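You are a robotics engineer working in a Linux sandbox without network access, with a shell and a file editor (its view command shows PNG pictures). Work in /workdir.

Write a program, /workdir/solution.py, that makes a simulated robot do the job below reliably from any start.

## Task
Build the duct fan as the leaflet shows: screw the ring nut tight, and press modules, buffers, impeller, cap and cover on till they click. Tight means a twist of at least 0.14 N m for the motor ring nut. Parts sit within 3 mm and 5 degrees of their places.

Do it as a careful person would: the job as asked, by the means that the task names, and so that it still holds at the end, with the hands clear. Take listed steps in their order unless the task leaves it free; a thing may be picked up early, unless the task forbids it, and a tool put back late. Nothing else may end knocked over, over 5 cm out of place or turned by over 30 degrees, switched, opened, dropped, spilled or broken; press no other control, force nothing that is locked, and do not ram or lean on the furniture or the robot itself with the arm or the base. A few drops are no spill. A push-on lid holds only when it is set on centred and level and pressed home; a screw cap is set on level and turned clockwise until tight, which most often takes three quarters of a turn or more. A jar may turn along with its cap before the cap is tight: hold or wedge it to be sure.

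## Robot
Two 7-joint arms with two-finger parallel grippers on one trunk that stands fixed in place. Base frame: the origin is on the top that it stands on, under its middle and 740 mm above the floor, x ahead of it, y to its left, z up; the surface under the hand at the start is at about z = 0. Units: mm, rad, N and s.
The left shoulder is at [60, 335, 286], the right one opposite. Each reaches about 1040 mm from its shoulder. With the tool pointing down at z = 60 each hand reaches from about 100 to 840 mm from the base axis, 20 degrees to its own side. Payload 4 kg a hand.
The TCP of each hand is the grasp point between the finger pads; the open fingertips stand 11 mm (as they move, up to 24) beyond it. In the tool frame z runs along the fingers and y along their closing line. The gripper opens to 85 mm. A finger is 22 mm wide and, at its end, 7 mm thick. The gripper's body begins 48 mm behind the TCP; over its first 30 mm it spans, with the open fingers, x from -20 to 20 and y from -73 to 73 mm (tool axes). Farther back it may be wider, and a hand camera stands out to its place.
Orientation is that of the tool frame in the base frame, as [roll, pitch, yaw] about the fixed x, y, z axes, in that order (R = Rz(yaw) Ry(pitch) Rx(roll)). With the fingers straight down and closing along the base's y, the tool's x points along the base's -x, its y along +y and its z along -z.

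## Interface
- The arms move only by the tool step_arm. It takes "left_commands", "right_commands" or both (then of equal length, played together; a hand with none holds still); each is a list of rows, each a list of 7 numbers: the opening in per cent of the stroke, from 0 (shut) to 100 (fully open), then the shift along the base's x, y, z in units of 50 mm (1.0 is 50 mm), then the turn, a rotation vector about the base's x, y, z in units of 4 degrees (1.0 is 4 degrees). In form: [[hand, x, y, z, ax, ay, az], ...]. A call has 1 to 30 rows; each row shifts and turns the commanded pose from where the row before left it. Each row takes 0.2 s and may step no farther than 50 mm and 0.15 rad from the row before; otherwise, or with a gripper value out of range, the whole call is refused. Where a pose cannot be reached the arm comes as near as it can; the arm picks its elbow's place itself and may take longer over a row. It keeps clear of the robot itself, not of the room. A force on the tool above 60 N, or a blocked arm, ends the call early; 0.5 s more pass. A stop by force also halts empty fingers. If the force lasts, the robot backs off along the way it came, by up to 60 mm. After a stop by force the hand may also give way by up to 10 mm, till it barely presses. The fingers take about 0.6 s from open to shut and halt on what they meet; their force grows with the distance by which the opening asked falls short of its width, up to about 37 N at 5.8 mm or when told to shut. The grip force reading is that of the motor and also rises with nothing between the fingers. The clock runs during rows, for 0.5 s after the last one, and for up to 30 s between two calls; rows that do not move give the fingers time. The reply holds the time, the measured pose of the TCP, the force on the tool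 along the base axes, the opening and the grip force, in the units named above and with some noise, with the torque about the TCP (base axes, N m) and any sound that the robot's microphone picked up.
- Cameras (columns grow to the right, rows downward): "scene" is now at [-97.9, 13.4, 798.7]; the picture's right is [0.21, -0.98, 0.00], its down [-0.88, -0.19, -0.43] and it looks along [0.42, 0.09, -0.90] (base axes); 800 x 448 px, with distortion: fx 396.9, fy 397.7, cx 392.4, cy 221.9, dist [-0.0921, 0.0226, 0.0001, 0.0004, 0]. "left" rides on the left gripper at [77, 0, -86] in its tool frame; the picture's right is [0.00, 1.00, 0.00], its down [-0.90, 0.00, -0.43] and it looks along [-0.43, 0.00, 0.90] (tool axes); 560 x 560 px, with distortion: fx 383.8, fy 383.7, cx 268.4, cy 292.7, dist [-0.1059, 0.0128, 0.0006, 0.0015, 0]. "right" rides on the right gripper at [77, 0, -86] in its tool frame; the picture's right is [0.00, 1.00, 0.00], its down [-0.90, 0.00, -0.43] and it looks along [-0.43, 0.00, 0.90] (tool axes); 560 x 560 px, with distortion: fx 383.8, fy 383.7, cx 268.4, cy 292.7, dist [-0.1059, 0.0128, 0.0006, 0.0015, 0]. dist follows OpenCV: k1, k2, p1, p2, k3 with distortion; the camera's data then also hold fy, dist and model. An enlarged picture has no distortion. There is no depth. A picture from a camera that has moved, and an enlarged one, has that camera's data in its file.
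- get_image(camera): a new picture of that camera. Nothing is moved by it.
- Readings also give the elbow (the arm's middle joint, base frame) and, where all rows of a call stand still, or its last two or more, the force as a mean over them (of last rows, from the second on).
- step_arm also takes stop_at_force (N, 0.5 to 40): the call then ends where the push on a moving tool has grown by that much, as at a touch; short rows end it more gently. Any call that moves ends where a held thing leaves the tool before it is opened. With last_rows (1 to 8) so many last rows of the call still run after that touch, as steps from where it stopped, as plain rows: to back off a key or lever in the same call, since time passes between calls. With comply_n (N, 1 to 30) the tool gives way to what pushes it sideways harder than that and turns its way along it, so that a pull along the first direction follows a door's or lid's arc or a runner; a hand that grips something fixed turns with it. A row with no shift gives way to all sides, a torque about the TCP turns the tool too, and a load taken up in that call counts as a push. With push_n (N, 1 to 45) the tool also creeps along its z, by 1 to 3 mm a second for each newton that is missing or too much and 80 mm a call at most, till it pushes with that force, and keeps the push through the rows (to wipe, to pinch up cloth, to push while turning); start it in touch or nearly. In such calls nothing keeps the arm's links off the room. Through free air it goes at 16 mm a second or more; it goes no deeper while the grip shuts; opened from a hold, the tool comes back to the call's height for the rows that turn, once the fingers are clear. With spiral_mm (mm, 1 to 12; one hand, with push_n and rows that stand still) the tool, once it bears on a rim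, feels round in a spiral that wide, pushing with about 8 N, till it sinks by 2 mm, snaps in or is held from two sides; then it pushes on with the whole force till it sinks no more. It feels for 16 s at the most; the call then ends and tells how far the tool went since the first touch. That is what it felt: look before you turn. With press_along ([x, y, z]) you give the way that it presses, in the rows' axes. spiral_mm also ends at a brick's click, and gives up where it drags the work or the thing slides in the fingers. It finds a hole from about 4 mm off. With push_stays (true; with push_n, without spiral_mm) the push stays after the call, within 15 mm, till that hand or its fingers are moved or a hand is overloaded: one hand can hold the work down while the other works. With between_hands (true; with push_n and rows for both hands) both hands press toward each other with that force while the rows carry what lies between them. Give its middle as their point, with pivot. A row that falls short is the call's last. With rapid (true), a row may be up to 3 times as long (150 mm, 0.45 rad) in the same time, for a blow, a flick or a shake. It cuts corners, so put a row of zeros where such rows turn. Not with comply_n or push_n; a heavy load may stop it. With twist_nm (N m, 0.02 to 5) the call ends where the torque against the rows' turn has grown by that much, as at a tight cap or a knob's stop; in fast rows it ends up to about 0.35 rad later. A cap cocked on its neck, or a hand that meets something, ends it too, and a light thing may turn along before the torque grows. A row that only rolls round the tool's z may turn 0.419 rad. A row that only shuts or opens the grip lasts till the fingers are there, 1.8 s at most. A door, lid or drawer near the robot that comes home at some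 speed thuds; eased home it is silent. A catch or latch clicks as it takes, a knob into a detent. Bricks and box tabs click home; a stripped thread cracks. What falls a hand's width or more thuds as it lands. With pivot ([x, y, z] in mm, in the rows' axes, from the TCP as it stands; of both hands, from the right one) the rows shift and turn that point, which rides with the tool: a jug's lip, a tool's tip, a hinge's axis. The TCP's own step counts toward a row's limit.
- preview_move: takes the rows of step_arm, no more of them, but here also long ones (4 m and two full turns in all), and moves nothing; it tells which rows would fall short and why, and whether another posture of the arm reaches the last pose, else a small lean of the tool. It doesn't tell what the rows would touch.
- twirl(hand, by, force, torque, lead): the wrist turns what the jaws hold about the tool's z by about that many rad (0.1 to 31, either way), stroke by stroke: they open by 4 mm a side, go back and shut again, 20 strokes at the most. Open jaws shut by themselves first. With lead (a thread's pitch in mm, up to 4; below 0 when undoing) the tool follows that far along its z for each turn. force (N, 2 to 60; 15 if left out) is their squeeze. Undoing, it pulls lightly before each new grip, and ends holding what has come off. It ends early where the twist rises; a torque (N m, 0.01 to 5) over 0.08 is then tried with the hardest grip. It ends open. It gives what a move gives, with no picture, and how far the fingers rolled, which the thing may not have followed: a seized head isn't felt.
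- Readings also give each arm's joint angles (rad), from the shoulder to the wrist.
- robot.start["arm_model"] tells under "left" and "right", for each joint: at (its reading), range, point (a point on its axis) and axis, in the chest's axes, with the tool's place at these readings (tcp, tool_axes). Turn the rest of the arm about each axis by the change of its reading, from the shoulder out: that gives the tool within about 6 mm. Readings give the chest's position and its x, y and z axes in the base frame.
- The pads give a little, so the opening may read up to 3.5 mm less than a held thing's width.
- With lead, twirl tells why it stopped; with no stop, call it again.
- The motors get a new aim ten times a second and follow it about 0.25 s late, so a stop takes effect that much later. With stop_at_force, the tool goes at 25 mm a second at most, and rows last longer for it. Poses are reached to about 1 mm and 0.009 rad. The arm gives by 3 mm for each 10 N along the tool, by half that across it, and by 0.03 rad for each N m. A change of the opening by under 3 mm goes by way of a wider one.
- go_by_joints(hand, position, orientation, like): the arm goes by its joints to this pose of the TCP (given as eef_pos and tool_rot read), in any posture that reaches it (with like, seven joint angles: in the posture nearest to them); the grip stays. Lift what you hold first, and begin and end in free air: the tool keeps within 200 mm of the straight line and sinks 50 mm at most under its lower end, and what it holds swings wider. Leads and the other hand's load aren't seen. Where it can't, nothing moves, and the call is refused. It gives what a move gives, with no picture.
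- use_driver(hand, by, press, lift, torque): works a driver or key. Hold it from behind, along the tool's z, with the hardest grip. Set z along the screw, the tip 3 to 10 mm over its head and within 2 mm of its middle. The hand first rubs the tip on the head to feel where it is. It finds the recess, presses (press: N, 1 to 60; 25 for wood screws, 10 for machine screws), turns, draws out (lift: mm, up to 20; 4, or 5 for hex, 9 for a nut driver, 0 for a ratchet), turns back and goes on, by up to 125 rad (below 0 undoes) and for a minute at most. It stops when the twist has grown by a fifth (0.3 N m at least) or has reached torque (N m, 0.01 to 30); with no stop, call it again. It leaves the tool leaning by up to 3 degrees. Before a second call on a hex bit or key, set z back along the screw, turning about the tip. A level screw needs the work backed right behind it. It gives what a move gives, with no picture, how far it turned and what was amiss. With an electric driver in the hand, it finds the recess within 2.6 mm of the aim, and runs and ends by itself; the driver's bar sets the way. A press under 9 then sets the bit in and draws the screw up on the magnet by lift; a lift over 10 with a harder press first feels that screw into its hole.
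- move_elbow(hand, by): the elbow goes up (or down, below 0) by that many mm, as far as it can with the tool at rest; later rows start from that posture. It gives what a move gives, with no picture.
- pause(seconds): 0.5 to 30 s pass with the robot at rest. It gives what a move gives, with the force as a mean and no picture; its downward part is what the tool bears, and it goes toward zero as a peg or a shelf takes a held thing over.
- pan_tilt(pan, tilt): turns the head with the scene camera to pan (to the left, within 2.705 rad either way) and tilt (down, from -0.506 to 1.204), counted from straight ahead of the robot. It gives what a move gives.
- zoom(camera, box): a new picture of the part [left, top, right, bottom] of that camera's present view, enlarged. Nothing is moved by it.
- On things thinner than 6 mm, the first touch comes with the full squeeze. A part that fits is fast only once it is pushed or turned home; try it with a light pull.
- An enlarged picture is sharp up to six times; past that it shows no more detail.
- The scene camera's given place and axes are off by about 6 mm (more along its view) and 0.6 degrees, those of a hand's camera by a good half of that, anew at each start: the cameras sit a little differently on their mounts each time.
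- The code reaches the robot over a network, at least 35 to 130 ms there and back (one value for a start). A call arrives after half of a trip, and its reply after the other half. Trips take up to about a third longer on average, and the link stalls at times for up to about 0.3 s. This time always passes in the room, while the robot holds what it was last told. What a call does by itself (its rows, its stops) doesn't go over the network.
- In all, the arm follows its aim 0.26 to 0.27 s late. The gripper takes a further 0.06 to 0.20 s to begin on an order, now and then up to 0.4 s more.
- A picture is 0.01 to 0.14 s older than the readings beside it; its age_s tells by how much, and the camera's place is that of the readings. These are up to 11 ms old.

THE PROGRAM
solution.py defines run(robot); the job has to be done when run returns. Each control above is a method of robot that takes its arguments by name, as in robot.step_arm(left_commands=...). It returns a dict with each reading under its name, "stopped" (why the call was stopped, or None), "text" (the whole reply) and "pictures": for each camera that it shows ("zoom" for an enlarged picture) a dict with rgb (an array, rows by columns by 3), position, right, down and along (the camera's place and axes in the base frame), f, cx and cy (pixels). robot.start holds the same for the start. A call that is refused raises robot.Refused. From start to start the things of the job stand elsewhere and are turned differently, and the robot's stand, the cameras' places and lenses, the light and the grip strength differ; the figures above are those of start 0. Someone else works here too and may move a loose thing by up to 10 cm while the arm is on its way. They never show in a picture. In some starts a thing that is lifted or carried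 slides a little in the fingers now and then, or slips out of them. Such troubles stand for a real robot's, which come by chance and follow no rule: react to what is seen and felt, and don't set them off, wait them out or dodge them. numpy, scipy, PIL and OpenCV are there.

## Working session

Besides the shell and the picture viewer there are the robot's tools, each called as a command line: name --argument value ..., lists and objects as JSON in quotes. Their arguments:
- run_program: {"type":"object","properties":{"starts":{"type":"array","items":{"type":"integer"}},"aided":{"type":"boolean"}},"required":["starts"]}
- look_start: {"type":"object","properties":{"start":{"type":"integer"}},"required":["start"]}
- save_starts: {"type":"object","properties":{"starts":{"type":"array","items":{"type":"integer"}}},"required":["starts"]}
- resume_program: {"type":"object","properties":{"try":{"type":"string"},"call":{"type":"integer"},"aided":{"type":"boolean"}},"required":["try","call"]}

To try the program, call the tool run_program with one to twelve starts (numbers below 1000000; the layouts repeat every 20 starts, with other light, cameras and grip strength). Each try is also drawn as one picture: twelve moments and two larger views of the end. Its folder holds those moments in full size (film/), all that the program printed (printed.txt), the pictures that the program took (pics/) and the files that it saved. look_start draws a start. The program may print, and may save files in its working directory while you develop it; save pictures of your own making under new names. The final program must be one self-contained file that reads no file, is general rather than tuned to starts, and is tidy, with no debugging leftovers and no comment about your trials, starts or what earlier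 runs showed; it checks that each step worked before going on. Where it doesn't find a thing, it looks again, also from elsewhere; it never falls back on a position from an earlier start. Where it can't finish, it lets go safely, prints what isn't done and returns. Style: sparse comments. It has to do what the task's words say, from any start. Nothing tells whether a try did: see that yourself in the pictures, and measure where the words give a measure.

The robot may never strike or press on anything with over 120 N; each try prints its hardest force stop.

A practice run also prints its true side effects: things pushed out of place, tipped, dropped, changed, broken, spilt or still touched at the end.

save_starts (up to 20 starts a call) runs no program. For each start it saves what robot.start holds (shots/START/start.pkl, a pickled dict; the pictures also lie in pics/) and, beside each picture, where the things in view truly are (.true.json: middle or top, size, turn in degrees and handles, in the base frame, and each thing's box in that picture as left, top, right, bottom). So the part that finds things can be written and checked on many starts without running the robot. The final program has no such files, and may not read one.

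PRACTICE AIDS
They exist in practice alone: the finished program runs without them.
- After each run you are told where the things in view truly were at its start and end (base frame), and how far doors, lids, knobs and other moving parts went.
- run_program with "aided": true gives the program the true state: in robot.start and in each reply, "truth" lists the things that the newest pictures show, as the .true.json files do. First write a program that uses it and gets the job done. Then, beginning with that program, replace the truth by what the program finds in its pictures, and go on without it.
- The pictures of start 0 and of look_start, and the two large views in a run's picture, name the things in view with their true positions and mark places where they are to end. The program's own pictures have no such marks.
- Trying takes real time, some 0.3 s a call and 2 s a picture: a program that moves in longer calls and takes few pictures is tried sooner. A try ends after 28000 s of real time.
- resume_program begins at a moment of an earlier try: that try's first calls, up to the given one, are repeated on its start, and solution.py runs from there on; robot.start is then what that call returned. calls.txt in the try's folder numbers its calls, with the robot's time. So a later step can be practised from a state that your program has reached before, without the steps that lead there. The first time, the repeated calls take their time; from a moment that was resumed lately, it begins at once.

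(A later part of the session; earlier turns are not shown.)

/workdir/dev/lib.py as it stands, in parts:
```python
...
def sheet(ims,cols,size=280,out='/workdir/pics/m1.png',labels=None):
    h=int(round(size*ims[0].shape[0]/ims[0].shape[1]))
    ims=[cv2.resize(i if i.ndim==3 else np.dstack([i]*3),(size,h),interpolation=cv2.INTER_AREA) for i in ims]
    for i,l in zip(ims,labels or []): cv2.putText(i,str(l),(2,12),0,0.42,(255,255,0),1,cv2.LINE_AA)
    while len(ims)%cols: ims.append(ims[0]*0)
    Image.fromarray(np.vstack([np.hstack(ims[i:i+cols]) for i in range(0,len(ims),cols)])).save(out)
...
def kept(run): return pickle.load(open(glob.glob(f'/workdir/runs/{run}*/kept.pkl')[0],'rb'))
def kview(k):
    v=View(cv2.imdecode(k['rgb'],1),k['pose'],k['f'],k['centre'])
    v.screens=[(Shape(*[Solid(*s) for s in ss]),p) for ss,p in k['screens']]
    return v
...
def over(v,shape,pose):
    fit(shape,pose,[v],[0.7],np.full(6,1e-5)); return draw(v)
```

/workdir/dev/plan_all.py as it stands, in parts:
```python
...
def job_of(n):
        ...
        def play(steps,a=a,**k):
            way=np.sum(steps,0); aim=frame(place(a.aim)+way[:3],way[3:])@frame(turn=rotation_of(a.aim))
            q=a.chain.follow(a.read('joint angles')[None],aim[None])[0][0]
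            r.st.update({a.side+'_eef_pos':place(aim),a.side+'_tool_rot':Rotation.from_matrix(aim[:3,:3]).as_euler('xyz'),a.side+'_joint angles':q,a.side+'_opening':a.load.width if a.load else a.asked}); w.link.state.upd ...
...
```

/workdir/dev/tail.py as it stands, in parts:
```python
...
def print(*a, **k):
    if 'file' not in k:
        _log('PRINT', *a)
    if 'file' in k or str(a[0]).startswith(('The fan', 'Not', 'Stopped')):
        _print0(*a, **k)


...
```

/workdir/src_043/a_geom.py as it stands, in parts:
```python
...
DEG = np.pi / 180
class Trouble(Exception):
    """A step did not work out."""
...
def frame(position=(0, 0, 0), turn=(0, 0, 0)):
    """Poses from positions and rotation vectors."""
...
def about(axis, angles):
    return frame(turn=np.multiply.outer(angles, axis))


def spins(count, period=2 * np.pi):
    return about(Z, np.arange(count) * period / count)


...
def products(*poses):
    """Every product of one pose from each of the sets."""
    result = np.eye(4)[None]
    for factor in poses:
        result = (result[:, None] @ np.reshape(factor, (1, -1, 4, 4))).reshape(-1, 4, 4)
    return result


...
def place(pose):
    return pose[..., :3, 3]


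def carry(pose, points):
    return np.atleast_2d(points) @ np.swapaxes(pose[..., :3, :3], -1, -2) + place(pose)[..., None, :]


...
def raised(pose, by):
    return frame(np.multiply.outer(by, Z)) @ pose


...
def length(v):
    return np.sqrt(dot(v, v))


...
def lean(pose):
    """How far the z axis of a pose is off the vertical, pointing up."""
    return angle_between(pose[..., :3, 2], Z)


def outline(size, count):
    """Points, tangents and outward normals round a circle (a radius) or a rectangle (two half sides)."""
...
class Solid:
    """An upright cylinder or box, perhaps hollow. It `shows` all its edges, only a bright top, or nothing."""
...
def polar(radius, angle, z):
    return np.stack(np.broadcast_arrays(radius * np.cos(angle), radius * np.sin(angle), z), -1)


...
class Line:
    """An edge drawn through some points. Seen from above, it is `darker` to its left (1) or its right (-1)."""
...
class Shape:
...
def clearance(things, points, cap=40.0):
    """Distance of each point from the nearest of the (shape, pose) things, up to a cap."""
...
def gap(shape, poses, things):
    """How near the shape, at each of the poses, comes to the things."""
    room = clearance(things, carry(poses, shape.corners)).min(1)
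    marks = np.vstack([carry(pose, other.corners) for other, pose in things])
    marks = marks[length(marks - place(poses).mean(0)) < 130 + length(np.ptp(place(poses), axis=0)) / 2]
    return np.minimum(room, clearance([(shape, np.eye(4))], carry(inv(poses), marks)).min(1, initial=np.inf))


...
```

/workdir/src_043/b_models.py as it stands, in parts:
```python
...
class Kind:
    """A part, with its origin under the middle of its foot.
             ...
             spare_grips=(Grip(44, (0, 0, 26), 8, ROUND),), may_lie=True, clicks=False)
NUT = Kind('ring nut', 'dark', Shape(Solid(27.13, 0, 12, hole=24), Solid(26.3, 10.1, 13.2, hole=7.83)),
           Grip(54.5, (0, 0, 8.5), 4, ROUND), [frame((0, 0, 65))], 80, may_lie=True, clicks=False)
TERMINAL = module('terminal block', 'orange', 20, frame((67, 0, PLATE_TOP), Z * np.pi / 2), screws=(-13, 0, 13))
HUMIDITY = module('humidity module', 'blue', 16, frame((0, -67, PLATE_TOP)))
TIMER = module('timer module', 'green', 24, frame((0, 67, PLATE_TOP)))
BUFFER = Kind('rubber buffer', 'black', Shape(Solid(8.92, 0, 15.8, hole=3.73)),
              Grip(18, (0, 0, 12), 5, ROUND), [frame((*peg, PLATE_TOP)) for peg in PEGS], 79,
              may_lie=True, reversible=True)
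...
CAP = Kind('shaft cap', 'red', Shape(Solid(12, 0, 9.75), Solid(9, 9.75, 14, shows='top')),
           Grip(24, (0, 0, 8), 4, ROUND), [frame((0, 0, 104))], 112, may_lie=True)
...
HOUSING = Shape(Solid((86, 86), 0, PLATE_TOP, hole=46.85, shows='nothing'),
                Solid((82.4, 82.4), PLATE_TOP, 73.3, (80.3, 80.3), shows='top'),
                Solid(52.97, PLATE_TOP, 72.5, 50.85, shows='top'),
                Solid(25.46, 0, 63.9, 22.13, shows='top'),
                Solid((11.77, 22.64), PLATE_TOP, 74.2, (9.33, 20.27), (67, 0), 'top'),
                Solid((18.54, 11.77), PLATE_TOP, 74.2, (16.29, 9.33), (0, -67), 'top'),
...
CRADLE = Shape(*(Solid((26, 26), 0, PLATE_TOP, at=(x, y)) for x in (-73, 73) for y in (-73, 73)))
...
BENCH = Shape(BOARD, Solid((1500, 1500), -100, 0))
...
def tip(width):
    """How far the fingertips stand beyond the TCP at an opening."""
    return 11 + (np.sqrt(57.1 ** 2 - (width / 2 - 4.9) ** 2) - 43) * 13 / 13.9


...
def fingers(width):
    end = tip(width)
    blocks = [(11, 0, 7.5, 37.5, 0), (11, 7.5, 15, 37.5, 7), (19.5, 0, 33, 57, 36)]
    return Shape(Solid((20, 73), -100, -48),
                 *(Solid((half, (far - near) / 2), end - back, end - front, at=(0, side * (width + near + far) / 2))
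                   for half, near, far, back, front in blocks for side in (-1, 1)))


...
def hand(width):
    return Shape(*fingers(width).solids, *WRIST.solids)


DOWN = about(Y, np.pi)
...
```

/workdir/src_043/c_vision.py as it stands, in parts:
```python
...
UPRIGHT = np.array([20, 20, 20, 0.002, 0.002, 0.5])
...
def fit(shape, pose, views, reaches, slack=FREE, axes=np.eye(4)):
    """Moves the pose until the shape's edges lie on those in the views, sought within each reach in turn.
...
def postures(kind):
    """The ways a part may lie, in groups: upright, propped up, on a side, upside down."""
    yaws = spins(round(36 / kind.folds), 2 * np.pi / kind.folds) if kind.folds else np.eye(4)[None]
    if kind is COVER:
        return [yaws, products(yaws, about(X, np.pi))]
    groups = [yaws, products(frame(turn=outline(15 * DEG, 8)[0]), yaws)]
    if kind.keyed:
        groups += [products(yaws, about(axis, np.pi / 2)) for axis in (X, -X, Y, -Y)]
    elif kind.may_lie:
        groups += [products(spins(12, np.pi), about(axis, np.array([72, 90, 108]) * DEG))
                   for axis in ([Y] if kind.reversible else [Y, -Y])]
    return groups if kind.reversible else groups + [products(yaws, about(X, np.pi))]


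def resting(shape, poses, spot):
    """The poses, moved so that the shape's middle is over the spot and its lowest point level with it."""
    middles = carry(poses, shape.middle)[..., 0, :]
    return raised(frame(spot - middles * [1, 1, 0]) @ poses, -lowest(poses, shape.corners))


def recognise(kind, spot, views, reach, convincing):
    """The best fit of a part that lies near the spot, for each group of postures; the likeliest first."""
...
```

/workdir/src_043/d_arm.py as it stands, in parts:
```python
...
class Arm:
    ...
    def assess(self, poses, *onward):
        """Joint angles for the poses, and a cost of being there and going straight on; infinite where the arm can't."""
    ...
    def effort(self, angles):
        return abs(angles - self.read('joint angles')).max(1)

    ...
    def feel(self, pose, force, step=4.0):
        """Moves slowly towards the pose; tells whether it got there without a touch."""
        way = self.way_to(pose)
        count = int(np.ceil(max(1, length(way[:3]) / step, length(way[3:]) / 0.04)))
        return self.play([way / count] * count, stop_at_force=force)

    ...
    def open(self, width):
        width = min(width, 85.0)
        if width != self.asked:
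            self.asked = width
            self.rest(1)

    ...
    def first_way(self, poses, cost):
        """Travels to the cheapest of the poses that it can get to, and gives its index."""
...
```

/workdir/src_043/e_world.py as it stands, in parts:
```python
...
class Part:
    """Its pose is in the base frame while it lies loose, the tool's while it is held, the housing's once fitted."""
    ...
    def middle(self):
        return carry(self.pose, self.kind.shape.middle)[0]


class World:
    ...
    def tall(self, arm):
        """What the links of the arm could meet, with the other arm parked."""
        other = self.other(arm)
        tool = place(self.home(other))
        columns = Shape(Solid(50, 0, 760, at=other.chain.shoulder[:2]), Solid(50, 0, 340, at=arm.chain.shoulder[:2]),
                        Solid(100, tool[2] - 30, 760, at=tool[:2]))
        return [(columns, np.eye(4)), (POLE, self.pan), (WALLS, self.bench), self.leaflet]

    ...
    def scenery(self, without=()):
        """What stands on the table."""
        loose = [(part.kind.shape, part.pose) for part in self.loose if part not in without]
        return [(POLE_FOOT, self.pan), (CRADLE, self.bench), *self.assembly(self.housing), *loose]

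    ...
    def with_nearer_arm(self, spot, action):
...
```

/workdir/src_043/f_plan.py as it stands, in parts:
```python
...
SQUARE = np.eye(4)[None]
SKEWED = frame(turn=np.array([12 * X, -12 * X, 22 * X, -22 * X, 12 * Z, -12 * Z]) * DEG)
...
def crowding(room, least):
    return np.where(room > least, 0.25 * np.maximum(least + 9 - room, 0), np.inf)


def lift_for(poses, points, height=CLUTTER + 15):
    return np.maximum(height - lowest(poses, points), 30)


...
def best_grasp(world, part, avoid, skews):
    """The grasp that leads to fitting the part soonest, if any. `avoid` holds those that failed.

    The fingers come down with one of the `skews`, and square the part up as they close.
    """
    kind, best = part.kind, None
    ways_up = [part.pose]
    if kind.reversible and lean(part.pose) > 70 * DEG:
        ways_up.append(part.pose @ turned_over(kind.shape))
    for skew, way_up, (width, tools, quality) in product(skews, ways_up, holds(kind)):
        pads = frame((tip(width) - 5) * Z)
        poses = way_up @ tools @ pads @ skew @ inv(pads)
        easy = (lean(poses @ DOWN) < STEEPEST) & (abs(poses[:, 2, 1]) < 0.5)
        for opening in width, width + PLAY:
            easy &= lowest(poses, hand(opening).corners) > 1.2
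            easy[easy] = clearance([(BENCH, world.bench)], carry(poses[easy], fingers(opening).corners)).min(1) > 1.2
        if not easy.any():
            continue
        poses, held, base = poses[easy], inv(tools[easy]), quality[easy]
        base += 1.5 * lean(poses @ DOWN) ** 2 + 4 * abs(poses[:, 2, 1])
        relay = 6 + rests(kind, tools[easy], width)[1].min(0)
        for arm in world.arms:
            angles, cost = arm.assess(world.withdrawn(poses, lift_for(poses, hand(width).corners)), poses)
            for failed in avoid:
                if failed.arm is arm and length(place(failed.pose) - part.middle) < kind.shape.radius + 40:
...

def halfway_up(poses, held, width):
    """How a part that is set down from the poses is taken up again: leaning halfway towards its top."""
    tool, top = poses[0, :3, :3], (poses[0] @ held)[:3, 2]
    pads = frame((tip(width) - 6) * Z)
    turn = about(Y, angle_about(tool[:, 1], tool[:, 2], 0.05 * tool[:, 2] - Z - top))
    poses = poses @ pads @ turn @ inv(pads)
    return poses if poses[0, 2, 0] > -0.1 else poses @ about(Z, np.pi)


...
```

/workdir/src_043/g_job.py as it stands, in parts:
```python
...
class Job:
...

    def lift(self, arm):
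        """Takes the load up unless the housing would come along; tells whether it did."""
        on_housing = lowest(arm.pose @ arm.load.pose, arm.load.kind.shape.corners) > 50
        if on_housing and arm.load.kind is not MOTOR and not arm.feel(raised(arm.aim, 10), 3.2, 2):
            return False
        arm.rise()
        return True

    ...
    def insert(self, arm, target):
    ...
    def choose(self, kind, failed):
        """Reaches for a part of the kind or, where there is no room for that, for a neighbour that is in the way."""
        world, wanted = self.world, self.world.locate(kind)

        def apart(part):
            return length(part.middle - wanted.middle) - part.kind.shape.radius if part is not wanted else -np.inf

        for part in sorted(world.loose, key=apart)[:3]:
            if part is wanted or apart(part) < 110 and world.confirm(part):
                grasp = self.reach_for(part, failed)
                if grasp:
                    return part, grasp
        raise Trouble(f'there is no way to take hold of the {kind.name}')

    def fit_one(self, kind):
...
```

View /workdir/pics/m1.png

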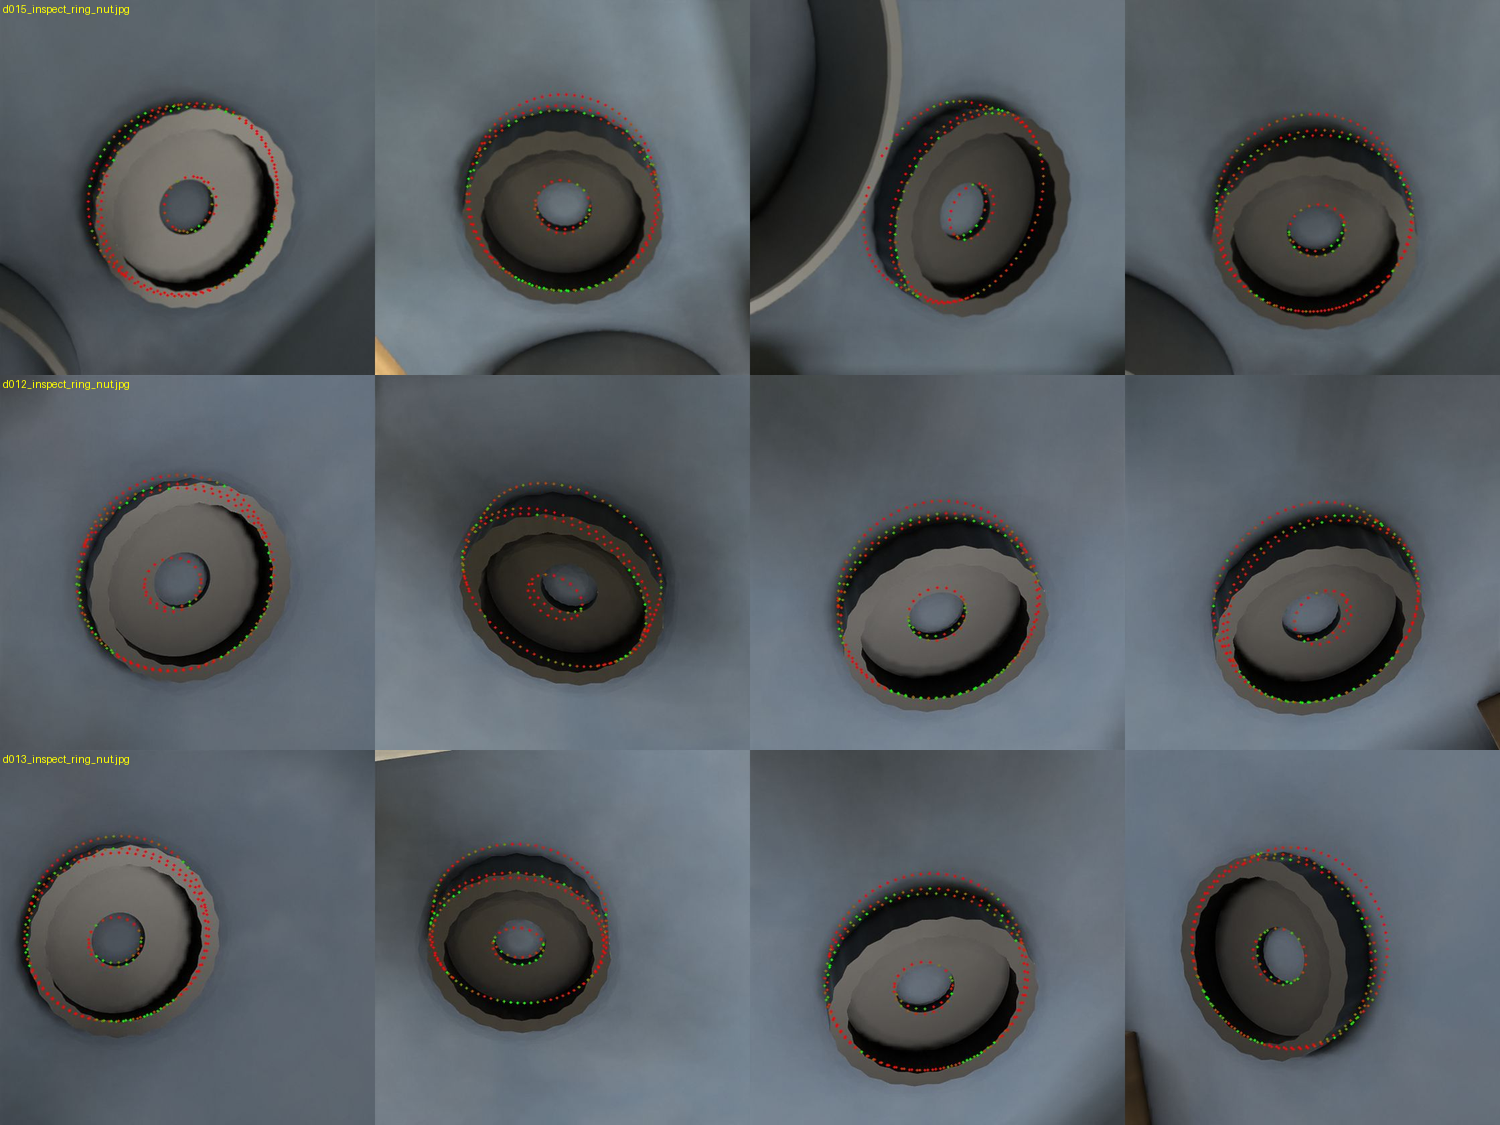

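```bash
cd /workdir; cat > dev/an_nut.py <<'EOF'
import sys; sys.path.insert(0,'/workdir/dev')
from lib import *
D=[]
for run,key,c in ('044_start160','d015',(474,138)),('044_start172','d012',(352,185)),('044_start172','d013',(352,185)):
    K=kept(run); k=[v for n,v in K.items() if n.startswith(key)][0]
    D.append(([kview(v) for v in k['views']],resting(NUT.shape,about(X,np.pi),np.r_[c,9.])))
def ev(shape):
    r=[fit(shape,p,vs,np.geomspace(2,0.8,6),UPRIGHT) for vs,p in D]
    return np.mean([f.support for f in r]).round(3),np.mean([f.closure for f in r]).round(3),np.mean([place(f.pose)[2] for f in r]).round(2),r
for hole in 21.5,22,22.5,23,23.5,24:
    for inner in 9.6,10.1,10.6:
        print(hole,inner,ev(Shape(Solid(27.13,0,12,hole=hole),Solid(26.3,inner,13.2,hole=7.83)))[:3])
sh=Shape(Solid(27.13,0,12,hole=22.5),Solid(26.3,10.1,13.2,hole=7.83)); r=ev(sh)[3]
ims=[over(v,sh,f.pose) for f,(vs,p) in zip(r[:2],D) for v in vs[:3]]
sheet([i[100:500,90:490] for i in ims],3,500)
EOF
OMP_NUM_THREADS=1 python3 dev/an_nut.py
```

```text
21.5 9.6 (np.float64(0.459), np.float64(0.471), np.float64(22.62))
21.5 10.1 (np.float64(0.458), np.float64(0.464), np.float64(22.71))
21.5 10.6 (np.float64(0.439), np.float64(0.448), np.float64(22.75))
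22 9.6 (np.float64(0.563), np.float64(0.562), np.float64(22.62))
22 10.1 (np.float64(0.559), np.float64(0.562), np.float64(22.67))
22 10.6 (np.float64(0.538), np.float64(0.547), np.float64(22.68))
22.5 9.6 (np.float64(0.562), np.float64(0.551), np.float64(22.36))
22.5 10.1 (np.float64(0.547), np.float64(0.543), np.float64(22.41))
22.5 10.6 (np.float64(0.526), np.float64(0.526), np.float64(22.41))
23 9.6 (np.float64(0.42), np.float64(0.417), np.float64(22.34))
23 10.1 (np.float64(0.411), np.float64(0.414), np.float64(22.41))
23 10.6 (np.float64(0.394), np.float64(0.399), np.float64(22.4))
23.5 9.6 (np.float64(0.41), np.float64(0.415), np.float64(22.45))
23.5 10.1 (np.float64(0.401), np.float64(0.412), np.float64(22.52))
23.5 10.6 (np.float64(0.381), np.float64(0.397), np.float64(22.51))
24 9.6 (np.float64(0.407), np.float64(0.412), np.float64(22.49))
24 10.1 (np.float64(0.399), np.float64(0.408), np.float64(22.56))
24 10.6 (np.float64(0.378), np.float64(0.395), np.float64(22.56))
```

View /workdir/pics/m1.png

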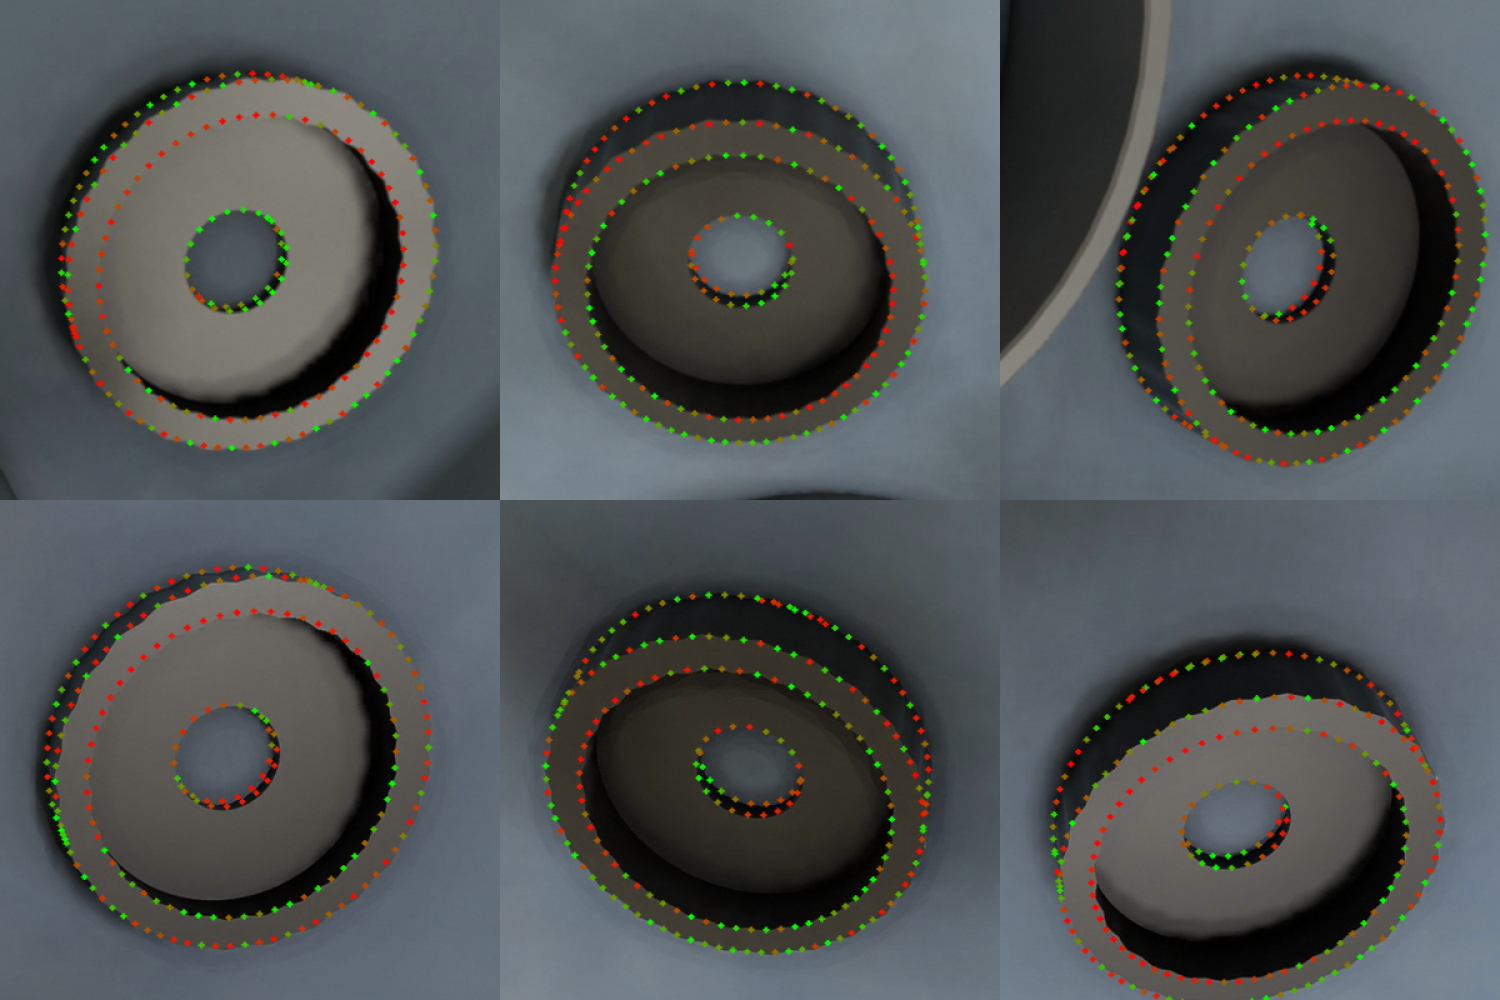

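```bash
cd /workdir; python3 - <<'EOF'
import sys; sys.path.insert(0,'dev'); from sub import sub
sub('src/b_models.py',"""NUT = Kind('ring nut', 'dark', Shape(Solid(27.13, 0, 12, hole=24), Solid(26.3, 10.1, 13.2, hole=7.83)),
""","""NUT = Kind('ring nut', 'dark',
           Shape(Solid(27.13, 0, 12, hole=22.25), Solid(26.3, 10.1, 13.2, hole=7.83),
                 lines=[Line(polar(22.1, np.linspace(0, 2 * np.pi, 33), 9.9))]),
""")
EOF
cat > dev/an_nut.py <<'EOF'
import sys; sys.path.insert(0,'/workdir/dev')
from lib import *
for run,key,c in ('044_start160','d015',(474,138)),('044_start172','d012',(352,185)),('044_start172','d013',(352,185)),('044_start172','d014',(352,185)),('044_start163','d018',(480,250)):
    K=kept(run); k=[v for n,v in K.items() if n.startswith(key)][0]
    vs=[kview(v) for v in k['views']]
    for off in (0,0),(8,-6):
      for n in 2,4:
        if n>len(vs): continue
        r=recognise(NUT,np.r_[np.add(c,off),9.],vs[:n],26,0.6)
        print(run,key,n,[(round(f.support,2),round(f.closure,2),round(f.evidence),round(lean(f.pose)/DEG)) for f in r],carry(r[0].pose,NUT.shape.middle)[0])
EOF
OMP_NUM_THREADS=1 python3 dev/an_nut.py | sed 's/np.float64//g'
```

```text
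044_start160 d015 2 [((0.54), (0.55), 119, 179), ((0.3), (0.28), 2, 9), ((0.26), (0.2), -18, 0), ((0.16), (0.13), -48, 73), ((0.16), (0.15), -67, 110)] [474.07 138.6   15.65]
044_start160 d015 4 [((0.54), (0.52), 235, 180), ((0.26), (0.25), -35, 12), ((0.23), (0.23), -64, 0), ((0.15), (0.15), -117, 70), ((0.17), (0.19), -119, 110)] [473.95 138.59  15.8 ]
044_start160 d015 2 [((0.55), (0.55), 120, 179), ((0.3), (0.24), 0, 0), ((0.31), (0.29), 4, 8), ((0.17), (0.14), -49, 71), ((0.14), (0.16), -72, 109)] [474.07 138.61  15.64]
044_start160 d015 4 [((0.54), (0.52), 233, 180), ((0.26), (0.23), -35, 12), ((0.22), (0.19), -68, 0), ((0.15), (0.14), -117, 70), ((0.16), (0.19), -131, 110)] [473.95 138.59  15.8 ]
044_start172 d012 2 [((0.58), (0.56), 135, 179), ((0.32), (0.28), 10, 13), ((0.24), (0.2), -27, 0), ((0.24), (0.22), -23, 69), ((0.21), (0.21), -46, 111)] [352.88 185.22  16.01]
044_start172 d012 4 [((0.55), (0.56), 248, 180), ((0.27), (0.28), -23, 14), ((0.22), (0.21), -68, 0), ((0.17), (0.21), -110, 72), ((0.15), (0.15), -129, 109)] [353.11 184.97  16.1 ]
044_start172 d012 2 [((0.58), (0.56), 135, 179), ((0.32), (0.28), 10, 12), ((0.2), (0.16), -43, 0), ((0.23), (0.23), -30, 70), ((0.2), (0.2), -51, 112)] [352.88 185.23  16.  ]
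044_start172 d012 4 [((0.55), (0.56), 247, 180), ((0.27), (0.26), -24, 11), ((0.22), (0.2), -67, 0), ((0.17), (0.18), -122, 107), ((0.16), (0.2), -127, 107)] [353.1  184.98  16.11]
044_start172 d013 2 [((0.59), (0.6), 143, 179), ((0.34), (0.26), 16, 11), ((0.27), (0.19), -12, 0), ((0.2), (0.17), -41, 70), ((0.21), (0.19), -48, 112)] [352.84 184.91  16.44]
044_start172 d013 4 [((0.56), (0.57), 259, 180), ((0.27), (0.27), -23, 13), ((0.2), (0.22), -90, 0), ((0.16), (0.15), -117, 108), ((0.17), (0.2), -117, 107)] [353.07 185.08  16.01]
044_start172 d013 2 [((0.59), (0.6), 142, 179), ((0.34), (0.3), 17, 11), ((0.28), (0.24), -10, 0), ((0.21), (0.25), -35, 72), ((0.22), (0.23), -41, 112)] [352.84 184.91  16.44]
044_start172 d013 4 [((0.57), (0.57), 264, 180), ((0.27), (0.31), -27, 12), ((0.24), (0.26), -57, 0), ((0.17), (0.17), -108, 73), ((0.15), (0.15), -131, 107)] [353.08 185.08  16.01]
044_start172 d014 2 [((0.59), (0.61), 144, 179), ((0.33), (0.28), 14, 10), ((0.24), (0.21), -25, 0), ((0.24), (0.31), -31, 112), ((0.22), (0.25), -32, 68)] [352.8  184.99  16.14]
044_start172 d014 4 [((0.56), (0.58), 262, 180), ((0.28), (0.27), -18, 14), ((0.26), (0.29), -37, 0), ((0.16), (0.16), -113, 72), ((0.16), (0.14), -119, 90)] [353.12 185.02  15.97]
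044_start172 d014 2 [((0.59), (0.61), 143, 179), ((0.31), (0.26), 6, 10), ((0.27), (0.25), -14, 68), ((0.21), (0.19), -38, 0), ((0.23), (0.22), -35, 110)] [352.8  184.99  16.14]
044_start172 d014 4 [((0.56), (0.58), 259, 180), ((0.27), (0.26), -25, 14), ((0.2), (0.22), -92, 0), ((0.17), (0.15), -111, 91), ((0.17), (0.17), -121, 107)] [353.11 185.02  15.97]
044_start163 d018 2 [((0.29), (0.19), -6, 0), ((0.31), (0.26), 2, 174), ((0.29), (0.2), -5, 18), ((0.19), (0.14), -50, 107), ((0.15), (0.11), -55, 70)] [481.08 248.17  13.34]
044_start163 d018 2 [((0.31), (0.3), 4, 174), ((0.3), (0.25), 2, 6), ((0.24), (0.16), -24, 0), ((0.21), (0.17), -40, 108), ((0.14), (0.1), -52, 73)] [480.39 248.93  22.06]
```

```bash
cd /workdir; python3 - <<'EOF'
import sys; sys.path.insert(0,'dev'); from sub import sub
sub('src/c_vision.py',"""    return groups if kind.reversible else groups + [products(yaws, about(X, np.pi))]
""","""    return groups if kind.reversible else groups + [group @ about(X, np.pi) for group in groups[:2]]
""")
sub('src/f_plan.py',"""            easy[easy] = clearance([(BENCH, world.bench)], carry(poses[easy], fingers(opening).corners)).min(1) > 1.2
""","""            easy[easy] = clearance(fixtures, carry(poses[easy], fingers(opening).corners), 2.0).min(1) > 1.2
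""","""    ways_up = [part.pose]
""","""    ways_up, fixtures = [part.pose], [(BENCH, world.bench), (CRADLE, world.bench), (HOUSING, world.housing)]
""","""def halfway_up(""",'''def best_drag(world, part, arm):
    """A shift that takes the part into the open, poses for the shut fingertips on top of it, and their costs."""
    shape, things = part.kind.shape, world.tall(arm) + world.scenery([part])
    shifts, shares = outline(45.0, 24)[0], np.array([0, 0.15, 0.3, 0.5, 0.75, 1])
    ways = [frame(shifts * share + 3 * Z) @ part.pose for share in shares]
    room = np.array([gap(shape, way, things) for way in ways])
    free = (room.min(0) > np.minimum(room[0], 2) - 1) & (gap(shape, ways[-1], [(BENCH, world.bench)]) > 0)
    shift = shifts[np.argmax(np.where(free, room[-1] + 0.3 * room[2], -np.inf))]
    top = np.r_[part.middle[:2], carry(part.pose, shape.corners)[:, 2].max()]
    around = np.vstack([0 * X, outline(1.0, 8)[0]])
    poses = products(frame(top + 6 * around), frame(turn=10 * DEG * around), spins(12), DOWN, frame(-tip(2) * Z))
    angles, cost = arm.assess(raised(poses, 90), poses, frame(shift) @ poses)
    cost += 0.3 * arm.effort(angles) + np.repeat(np.add.outer(length(around), length(around)).ravel(), 12)
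    room = np.min([gap(hand(2), frame(way) @ poses, things) for way in (45 * Z, 0 * Z, shift / 2, shift)], axis=0)
    return shift, poses, np.where(free.any(), cost + crowding(room, 1.5), np.inf)


def halfway_up(''')
sub('src/g_job.py',"""    def lift(self, arm):""",'''    def drag(self, arm, part):
        """Draws a part into the open with the fingertips."""
        shift, poses, cost = best_drag(self.world, part, arm)
        goal = poses[arm.first_way(raised(poses, lift_for(poses, hand(2).corners)), cost)]
        arm.open(2)
        if not arm.feel(raised(goal, 5), 4) or arm.feel(raised(goal, -12), 2.5, 1.5):
            raise Trouble(f'the {part.kind.name} is not felt where it was')
        arm.play([np.r_[shift, 0, 0, 0] / 20] * 20, push_n=3)
        part.pose = frame(shift) @ part.pose

    def lift(self, arm):''',
"""apart(part) < 110 and""","""apart(part) < 45 and""",
"""        raise Trouble(f'there is no way to take hold of the {kind.name}')
""","""        world.with_nearer_arm(wanted.middle, lambda arm: self.drag(arm, wanted))
        raise Trouble(f'there was no room to take hold of the {kind.name}')
""")
EOF
cat > dev/plan_near.py <<'EOF'
"""parts put close to the housing: can they be taken, at once or after drags?"""
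import sys; sys.path.insert(0,'/workdir/dev')
from plan_all import *
rng=np.random.default_rng(int(sys.argv[1]))
for it in range(int(sys.argv[2])):
    n=int(rng.integers(20)); j,w=job_of(n); kind=[NUT,TERMINAL,HUMIDITY,TIMER,BUFFER,BUFFER,CAP][rng.integers(7)]
    while True:
        spot=place(w.bench)+np.r_[rng.uniform(-135,135,2),9]
        pose=resting(kind.shape,about(Z,rng.uniform(0,7))@about(X,np.pi/2*(rng.random()<0.25 and kind is not NUT)),spot)
        g0=gap(kind.shape,pose[None],w.scenery())[0]
        if 0.5<g0<8 and abs(spot-place(w.bench))[:2].max()>86: break
    if it==0 and sys.argv[1]=='1':
        n=10; j,w=job_of(n); kind=HUMIDITY; spot=np.array([428.6,50.3,9]); pose=frame(spot,Z*104*DEG); g0=gap(kind.shape,pose[None],w.scenery())[0]
    p=Part(kind,pose); w.loose=[p]; note=''; t=time.time()
    for _ in range(3):
        g=best_grasp(w,p,[],SQUARE) or best_grasp(w,p,[],SKEWED)
        if g: note+=f'grasp c{g.cost:.0f} lean {lean(g.pose@DOWN)/DEG:.0f}'; break
        def act(arm):
            shift,poses,cost=best_drag(w,p,arm); i=arm.first_way(raised(poses,lift_for(poses,hand(2).corners)),cost); p.pose=frame(shift)@p.pose
            return f'drag {shift[:2].round()} c{cost[i]:.1f} '
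        try: note+=w.with_nearer_arm(p.middle,act)
        except Blocked: note+='!!BLOCKED'; break
    print(n,kind.name,(spot-place(w.bench))[:2].round(),f'lean {lean(pose)/DEG:.0f} gap {g0:.1f}',note,f'{time.time()-t:.0f}s',flush=True)
EOF
export OMP_NUM_THREADS=1; python3 -c "
import sys; sys.path.insert(0,'dev'); import lib"
(timeout 500 python3 dev/plan_near.py 1 25 >/tmp/p1 2>&1 &  timeout 500 python3 dev/plan_near.py 2 25 >/tmp/p2 2>&1; wait); cat /tmp/p1 /tmp/p2; python3 dev/an_nut.py | sed 's/np.float64//g' | tail -2
```

```text
10 humidity module [104.  25.] lean 0 gap 5.3 drag [ 43. -12.] c3.7 grasp c2 lean 0 3s
9 rubber buffer [ -83. -113.] lean 0 gap 5.1 grasp c8 lean 16 1s
16 shaft cap [-115.  -65.] lean 0 gap 4.4 grasp c9 lean 8 1s
15 ring nut [127.  74.] lean 0 gap 1.2 grasp c1 lean 0 1s
14 rubber buffer [113.  51.] lean 90 gap 2.6 drag [45.  0.] c3.6 grasp c11 lean 30 2s
1 timer module [-28. 119.] lean 0 gap 6.3 grasp c2 lean 0 1s
13 rubber buffer [28. 98.] lean 0 gap 2.6 !!BLOCKED 5s
5 humidity module [-92. 122.] lean 0 gap 5.0 grasp c9 lean 32 0s
14 terminal block [ 93. 118.] lean 90 gap 5.7 grasp c16 lean 15 0s
12 humidity module [-110.   27.] lean 0 gap 6.2 grasp c10 lean 16 0s
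15 humidity module [125.  68.] lean 90 gap 6.9 drag [45.  0.] c1.4 grasp c15 lean 15 1s
2 humidity module [115.  33.] lean 90 gap 8.0 grasp c14 lean 45 0s
18 timer module [125.  39.] lean 0 gap 7.5 grasp c7 lean 24 0s
19 rubber buffer [-60. 111.] lean 0 gap 3.5 grasp c9 lean 16 1s
4 terminal block [-125.   90.] lean 0 gap 4.4 grasp c9 lean 16 0s
6 rubber buffer [114.  44.] lean 0 gap 6.6 grasp c3 lean 0 1s
4 timer module [126.  52.] lean 0 gap 1.6 grasp c3 lean 0 1s
6 shaft cap [-107.  -29.] lean 0 gap 6.5 grasp c11 lean 8 0s
15 rubber buffer [113.  96.] lean 90 gap 5.6 grasp c11 lean 30 1s
2 shaft cap [ 109. -109.] lean 0 gap 2.6 grasp c1 lean 0 0s
7 shaft cap [-111.  -35.] lean 0 gap 4.6 grasp c8 lean 8 1s
9 humidity module [-47. 120.] lean 0 gap 6.0 grasp c12 lean 32 0s
15 ring nut [126. -28.] lean 0 gap 5.9 grasp c1 lean 0 0s
7 rubber buffer [114.  76.] lean 90 gap 3.1 drag [45.  0.] c3.3 grasp c14 lean 0 2s
16 humidity module [122.  45.] lean 0 gap 7.6 grasp c11 lean 32 0s
16 terminal block [25. 98.] lean 0 gap 1.6 drag [ 0. 45.] c8.8 grasp c2 lean 0 3s
8 rubber buffer [115.  77.] lean 0 gap 7.5 grasp c8 lean 16 1s
9 ring nut [ 28. 126.] lean 0 gap 6.5 grasp c2 lean 0 1s
12 timer module [106. 123.] lean 90 gap 6.4 drag [23. 39.] c1.2 grasp c12 lean 30 1s
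11 timer module [117. -40.] lean 90 gap 2.7 grasp c18 lean 15 0s
6 shaft cap [-116.  -51.] lean 90 gap 6.2 grasp c22 lean 21 0s
8 timer module [122.  75.] lean 0 gap 1.9 grasp c12 lean 32 0s
4 shaft cap [114. -66.] lean 0 gap 2.6 grasp c9 lean 8 0s
15 terminal block [-120.  -78.] lean 0 gap 7.5 grasp c10 lean 8 0s
10 humidity module [-97. 121.] lean 90 gap 6.8 grasp c15 lean 0 0s
11 shaft cap [-109.  119.] lean 0 gap 8.0 grasp c1 lean 0 1s
2 rubber buffer [113. 106.] lean 0 gap 5.2 grasp c1 lean 0 1s
7 terminal block [117. 117.] lean 0 gap 6.4 grasp c1 lean 0 0s
0 ring nut [ 25. 130.] lean 0 gap 8.0 grasp c2 lean 0 0s
18 humidity module [-91. 117.] lean 90 gap 2.1 grasp c19 lean 30 0s
9 timer module [ 131. -102.] lean 0 gap 6.9 grasp c1 lean 0 0s
13 ring nut [131. -56.] lean 0 gap 5.8 grasp c1 lean 0 1s
5 humidity module [-65. 115.] lean 0 gap 4.8 grasp c9 lean 16 0s
6 timer module [116.   6.] lean 90 gap 3.6 drag [45.  0.] c1.4 grasp c12 lean 45 1s
12 terminal block [   7. -111.] lean 0 gap 5.1 grasp c8 lean 24 1s
15 rubber buffer [  13. -103.] lean 0 gap 8.0 grasp c9 lean 16 1s
2 humidity module [112.  39.] lean 0 gap 5.6 grasp c8 lean 24 0s
5 terminal block [109. -13.] lean 90 gap 1.3 drag [43. 12.] c2.8 grasp c17 lean 15 1s
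1 terminal block [127.  30.] lean 90 gap 7.7 grasp c15 lean 30 0s
7 ring nut [ 38. 131.] lean 0 gap 5.9 grasp c1 lean 0 1s
044_start163 d018 2 [((0.6), (0.6), 147, 164), ((0.29), (0.19), -6, 0), ((0.31), (0.26), 2, 174), ((0.29), (0.2), -5, 18), ((0.19), (0.14), -50, 107), ((0.15), (0.11), -55, 70)] [480.29 249.69  23.14]
044_start163 d018 2 [((0.6), (0.61), 146, 164), ((0.31), (0.3), 4, 174), ((0.3), (0.25), 2, 6), ((0.24), (0.16), -24, 0), ((0.21), (0.17), -40, 108), ((0.14), (0.1), -52, 73)] [480.28 249.69  23.14]
```

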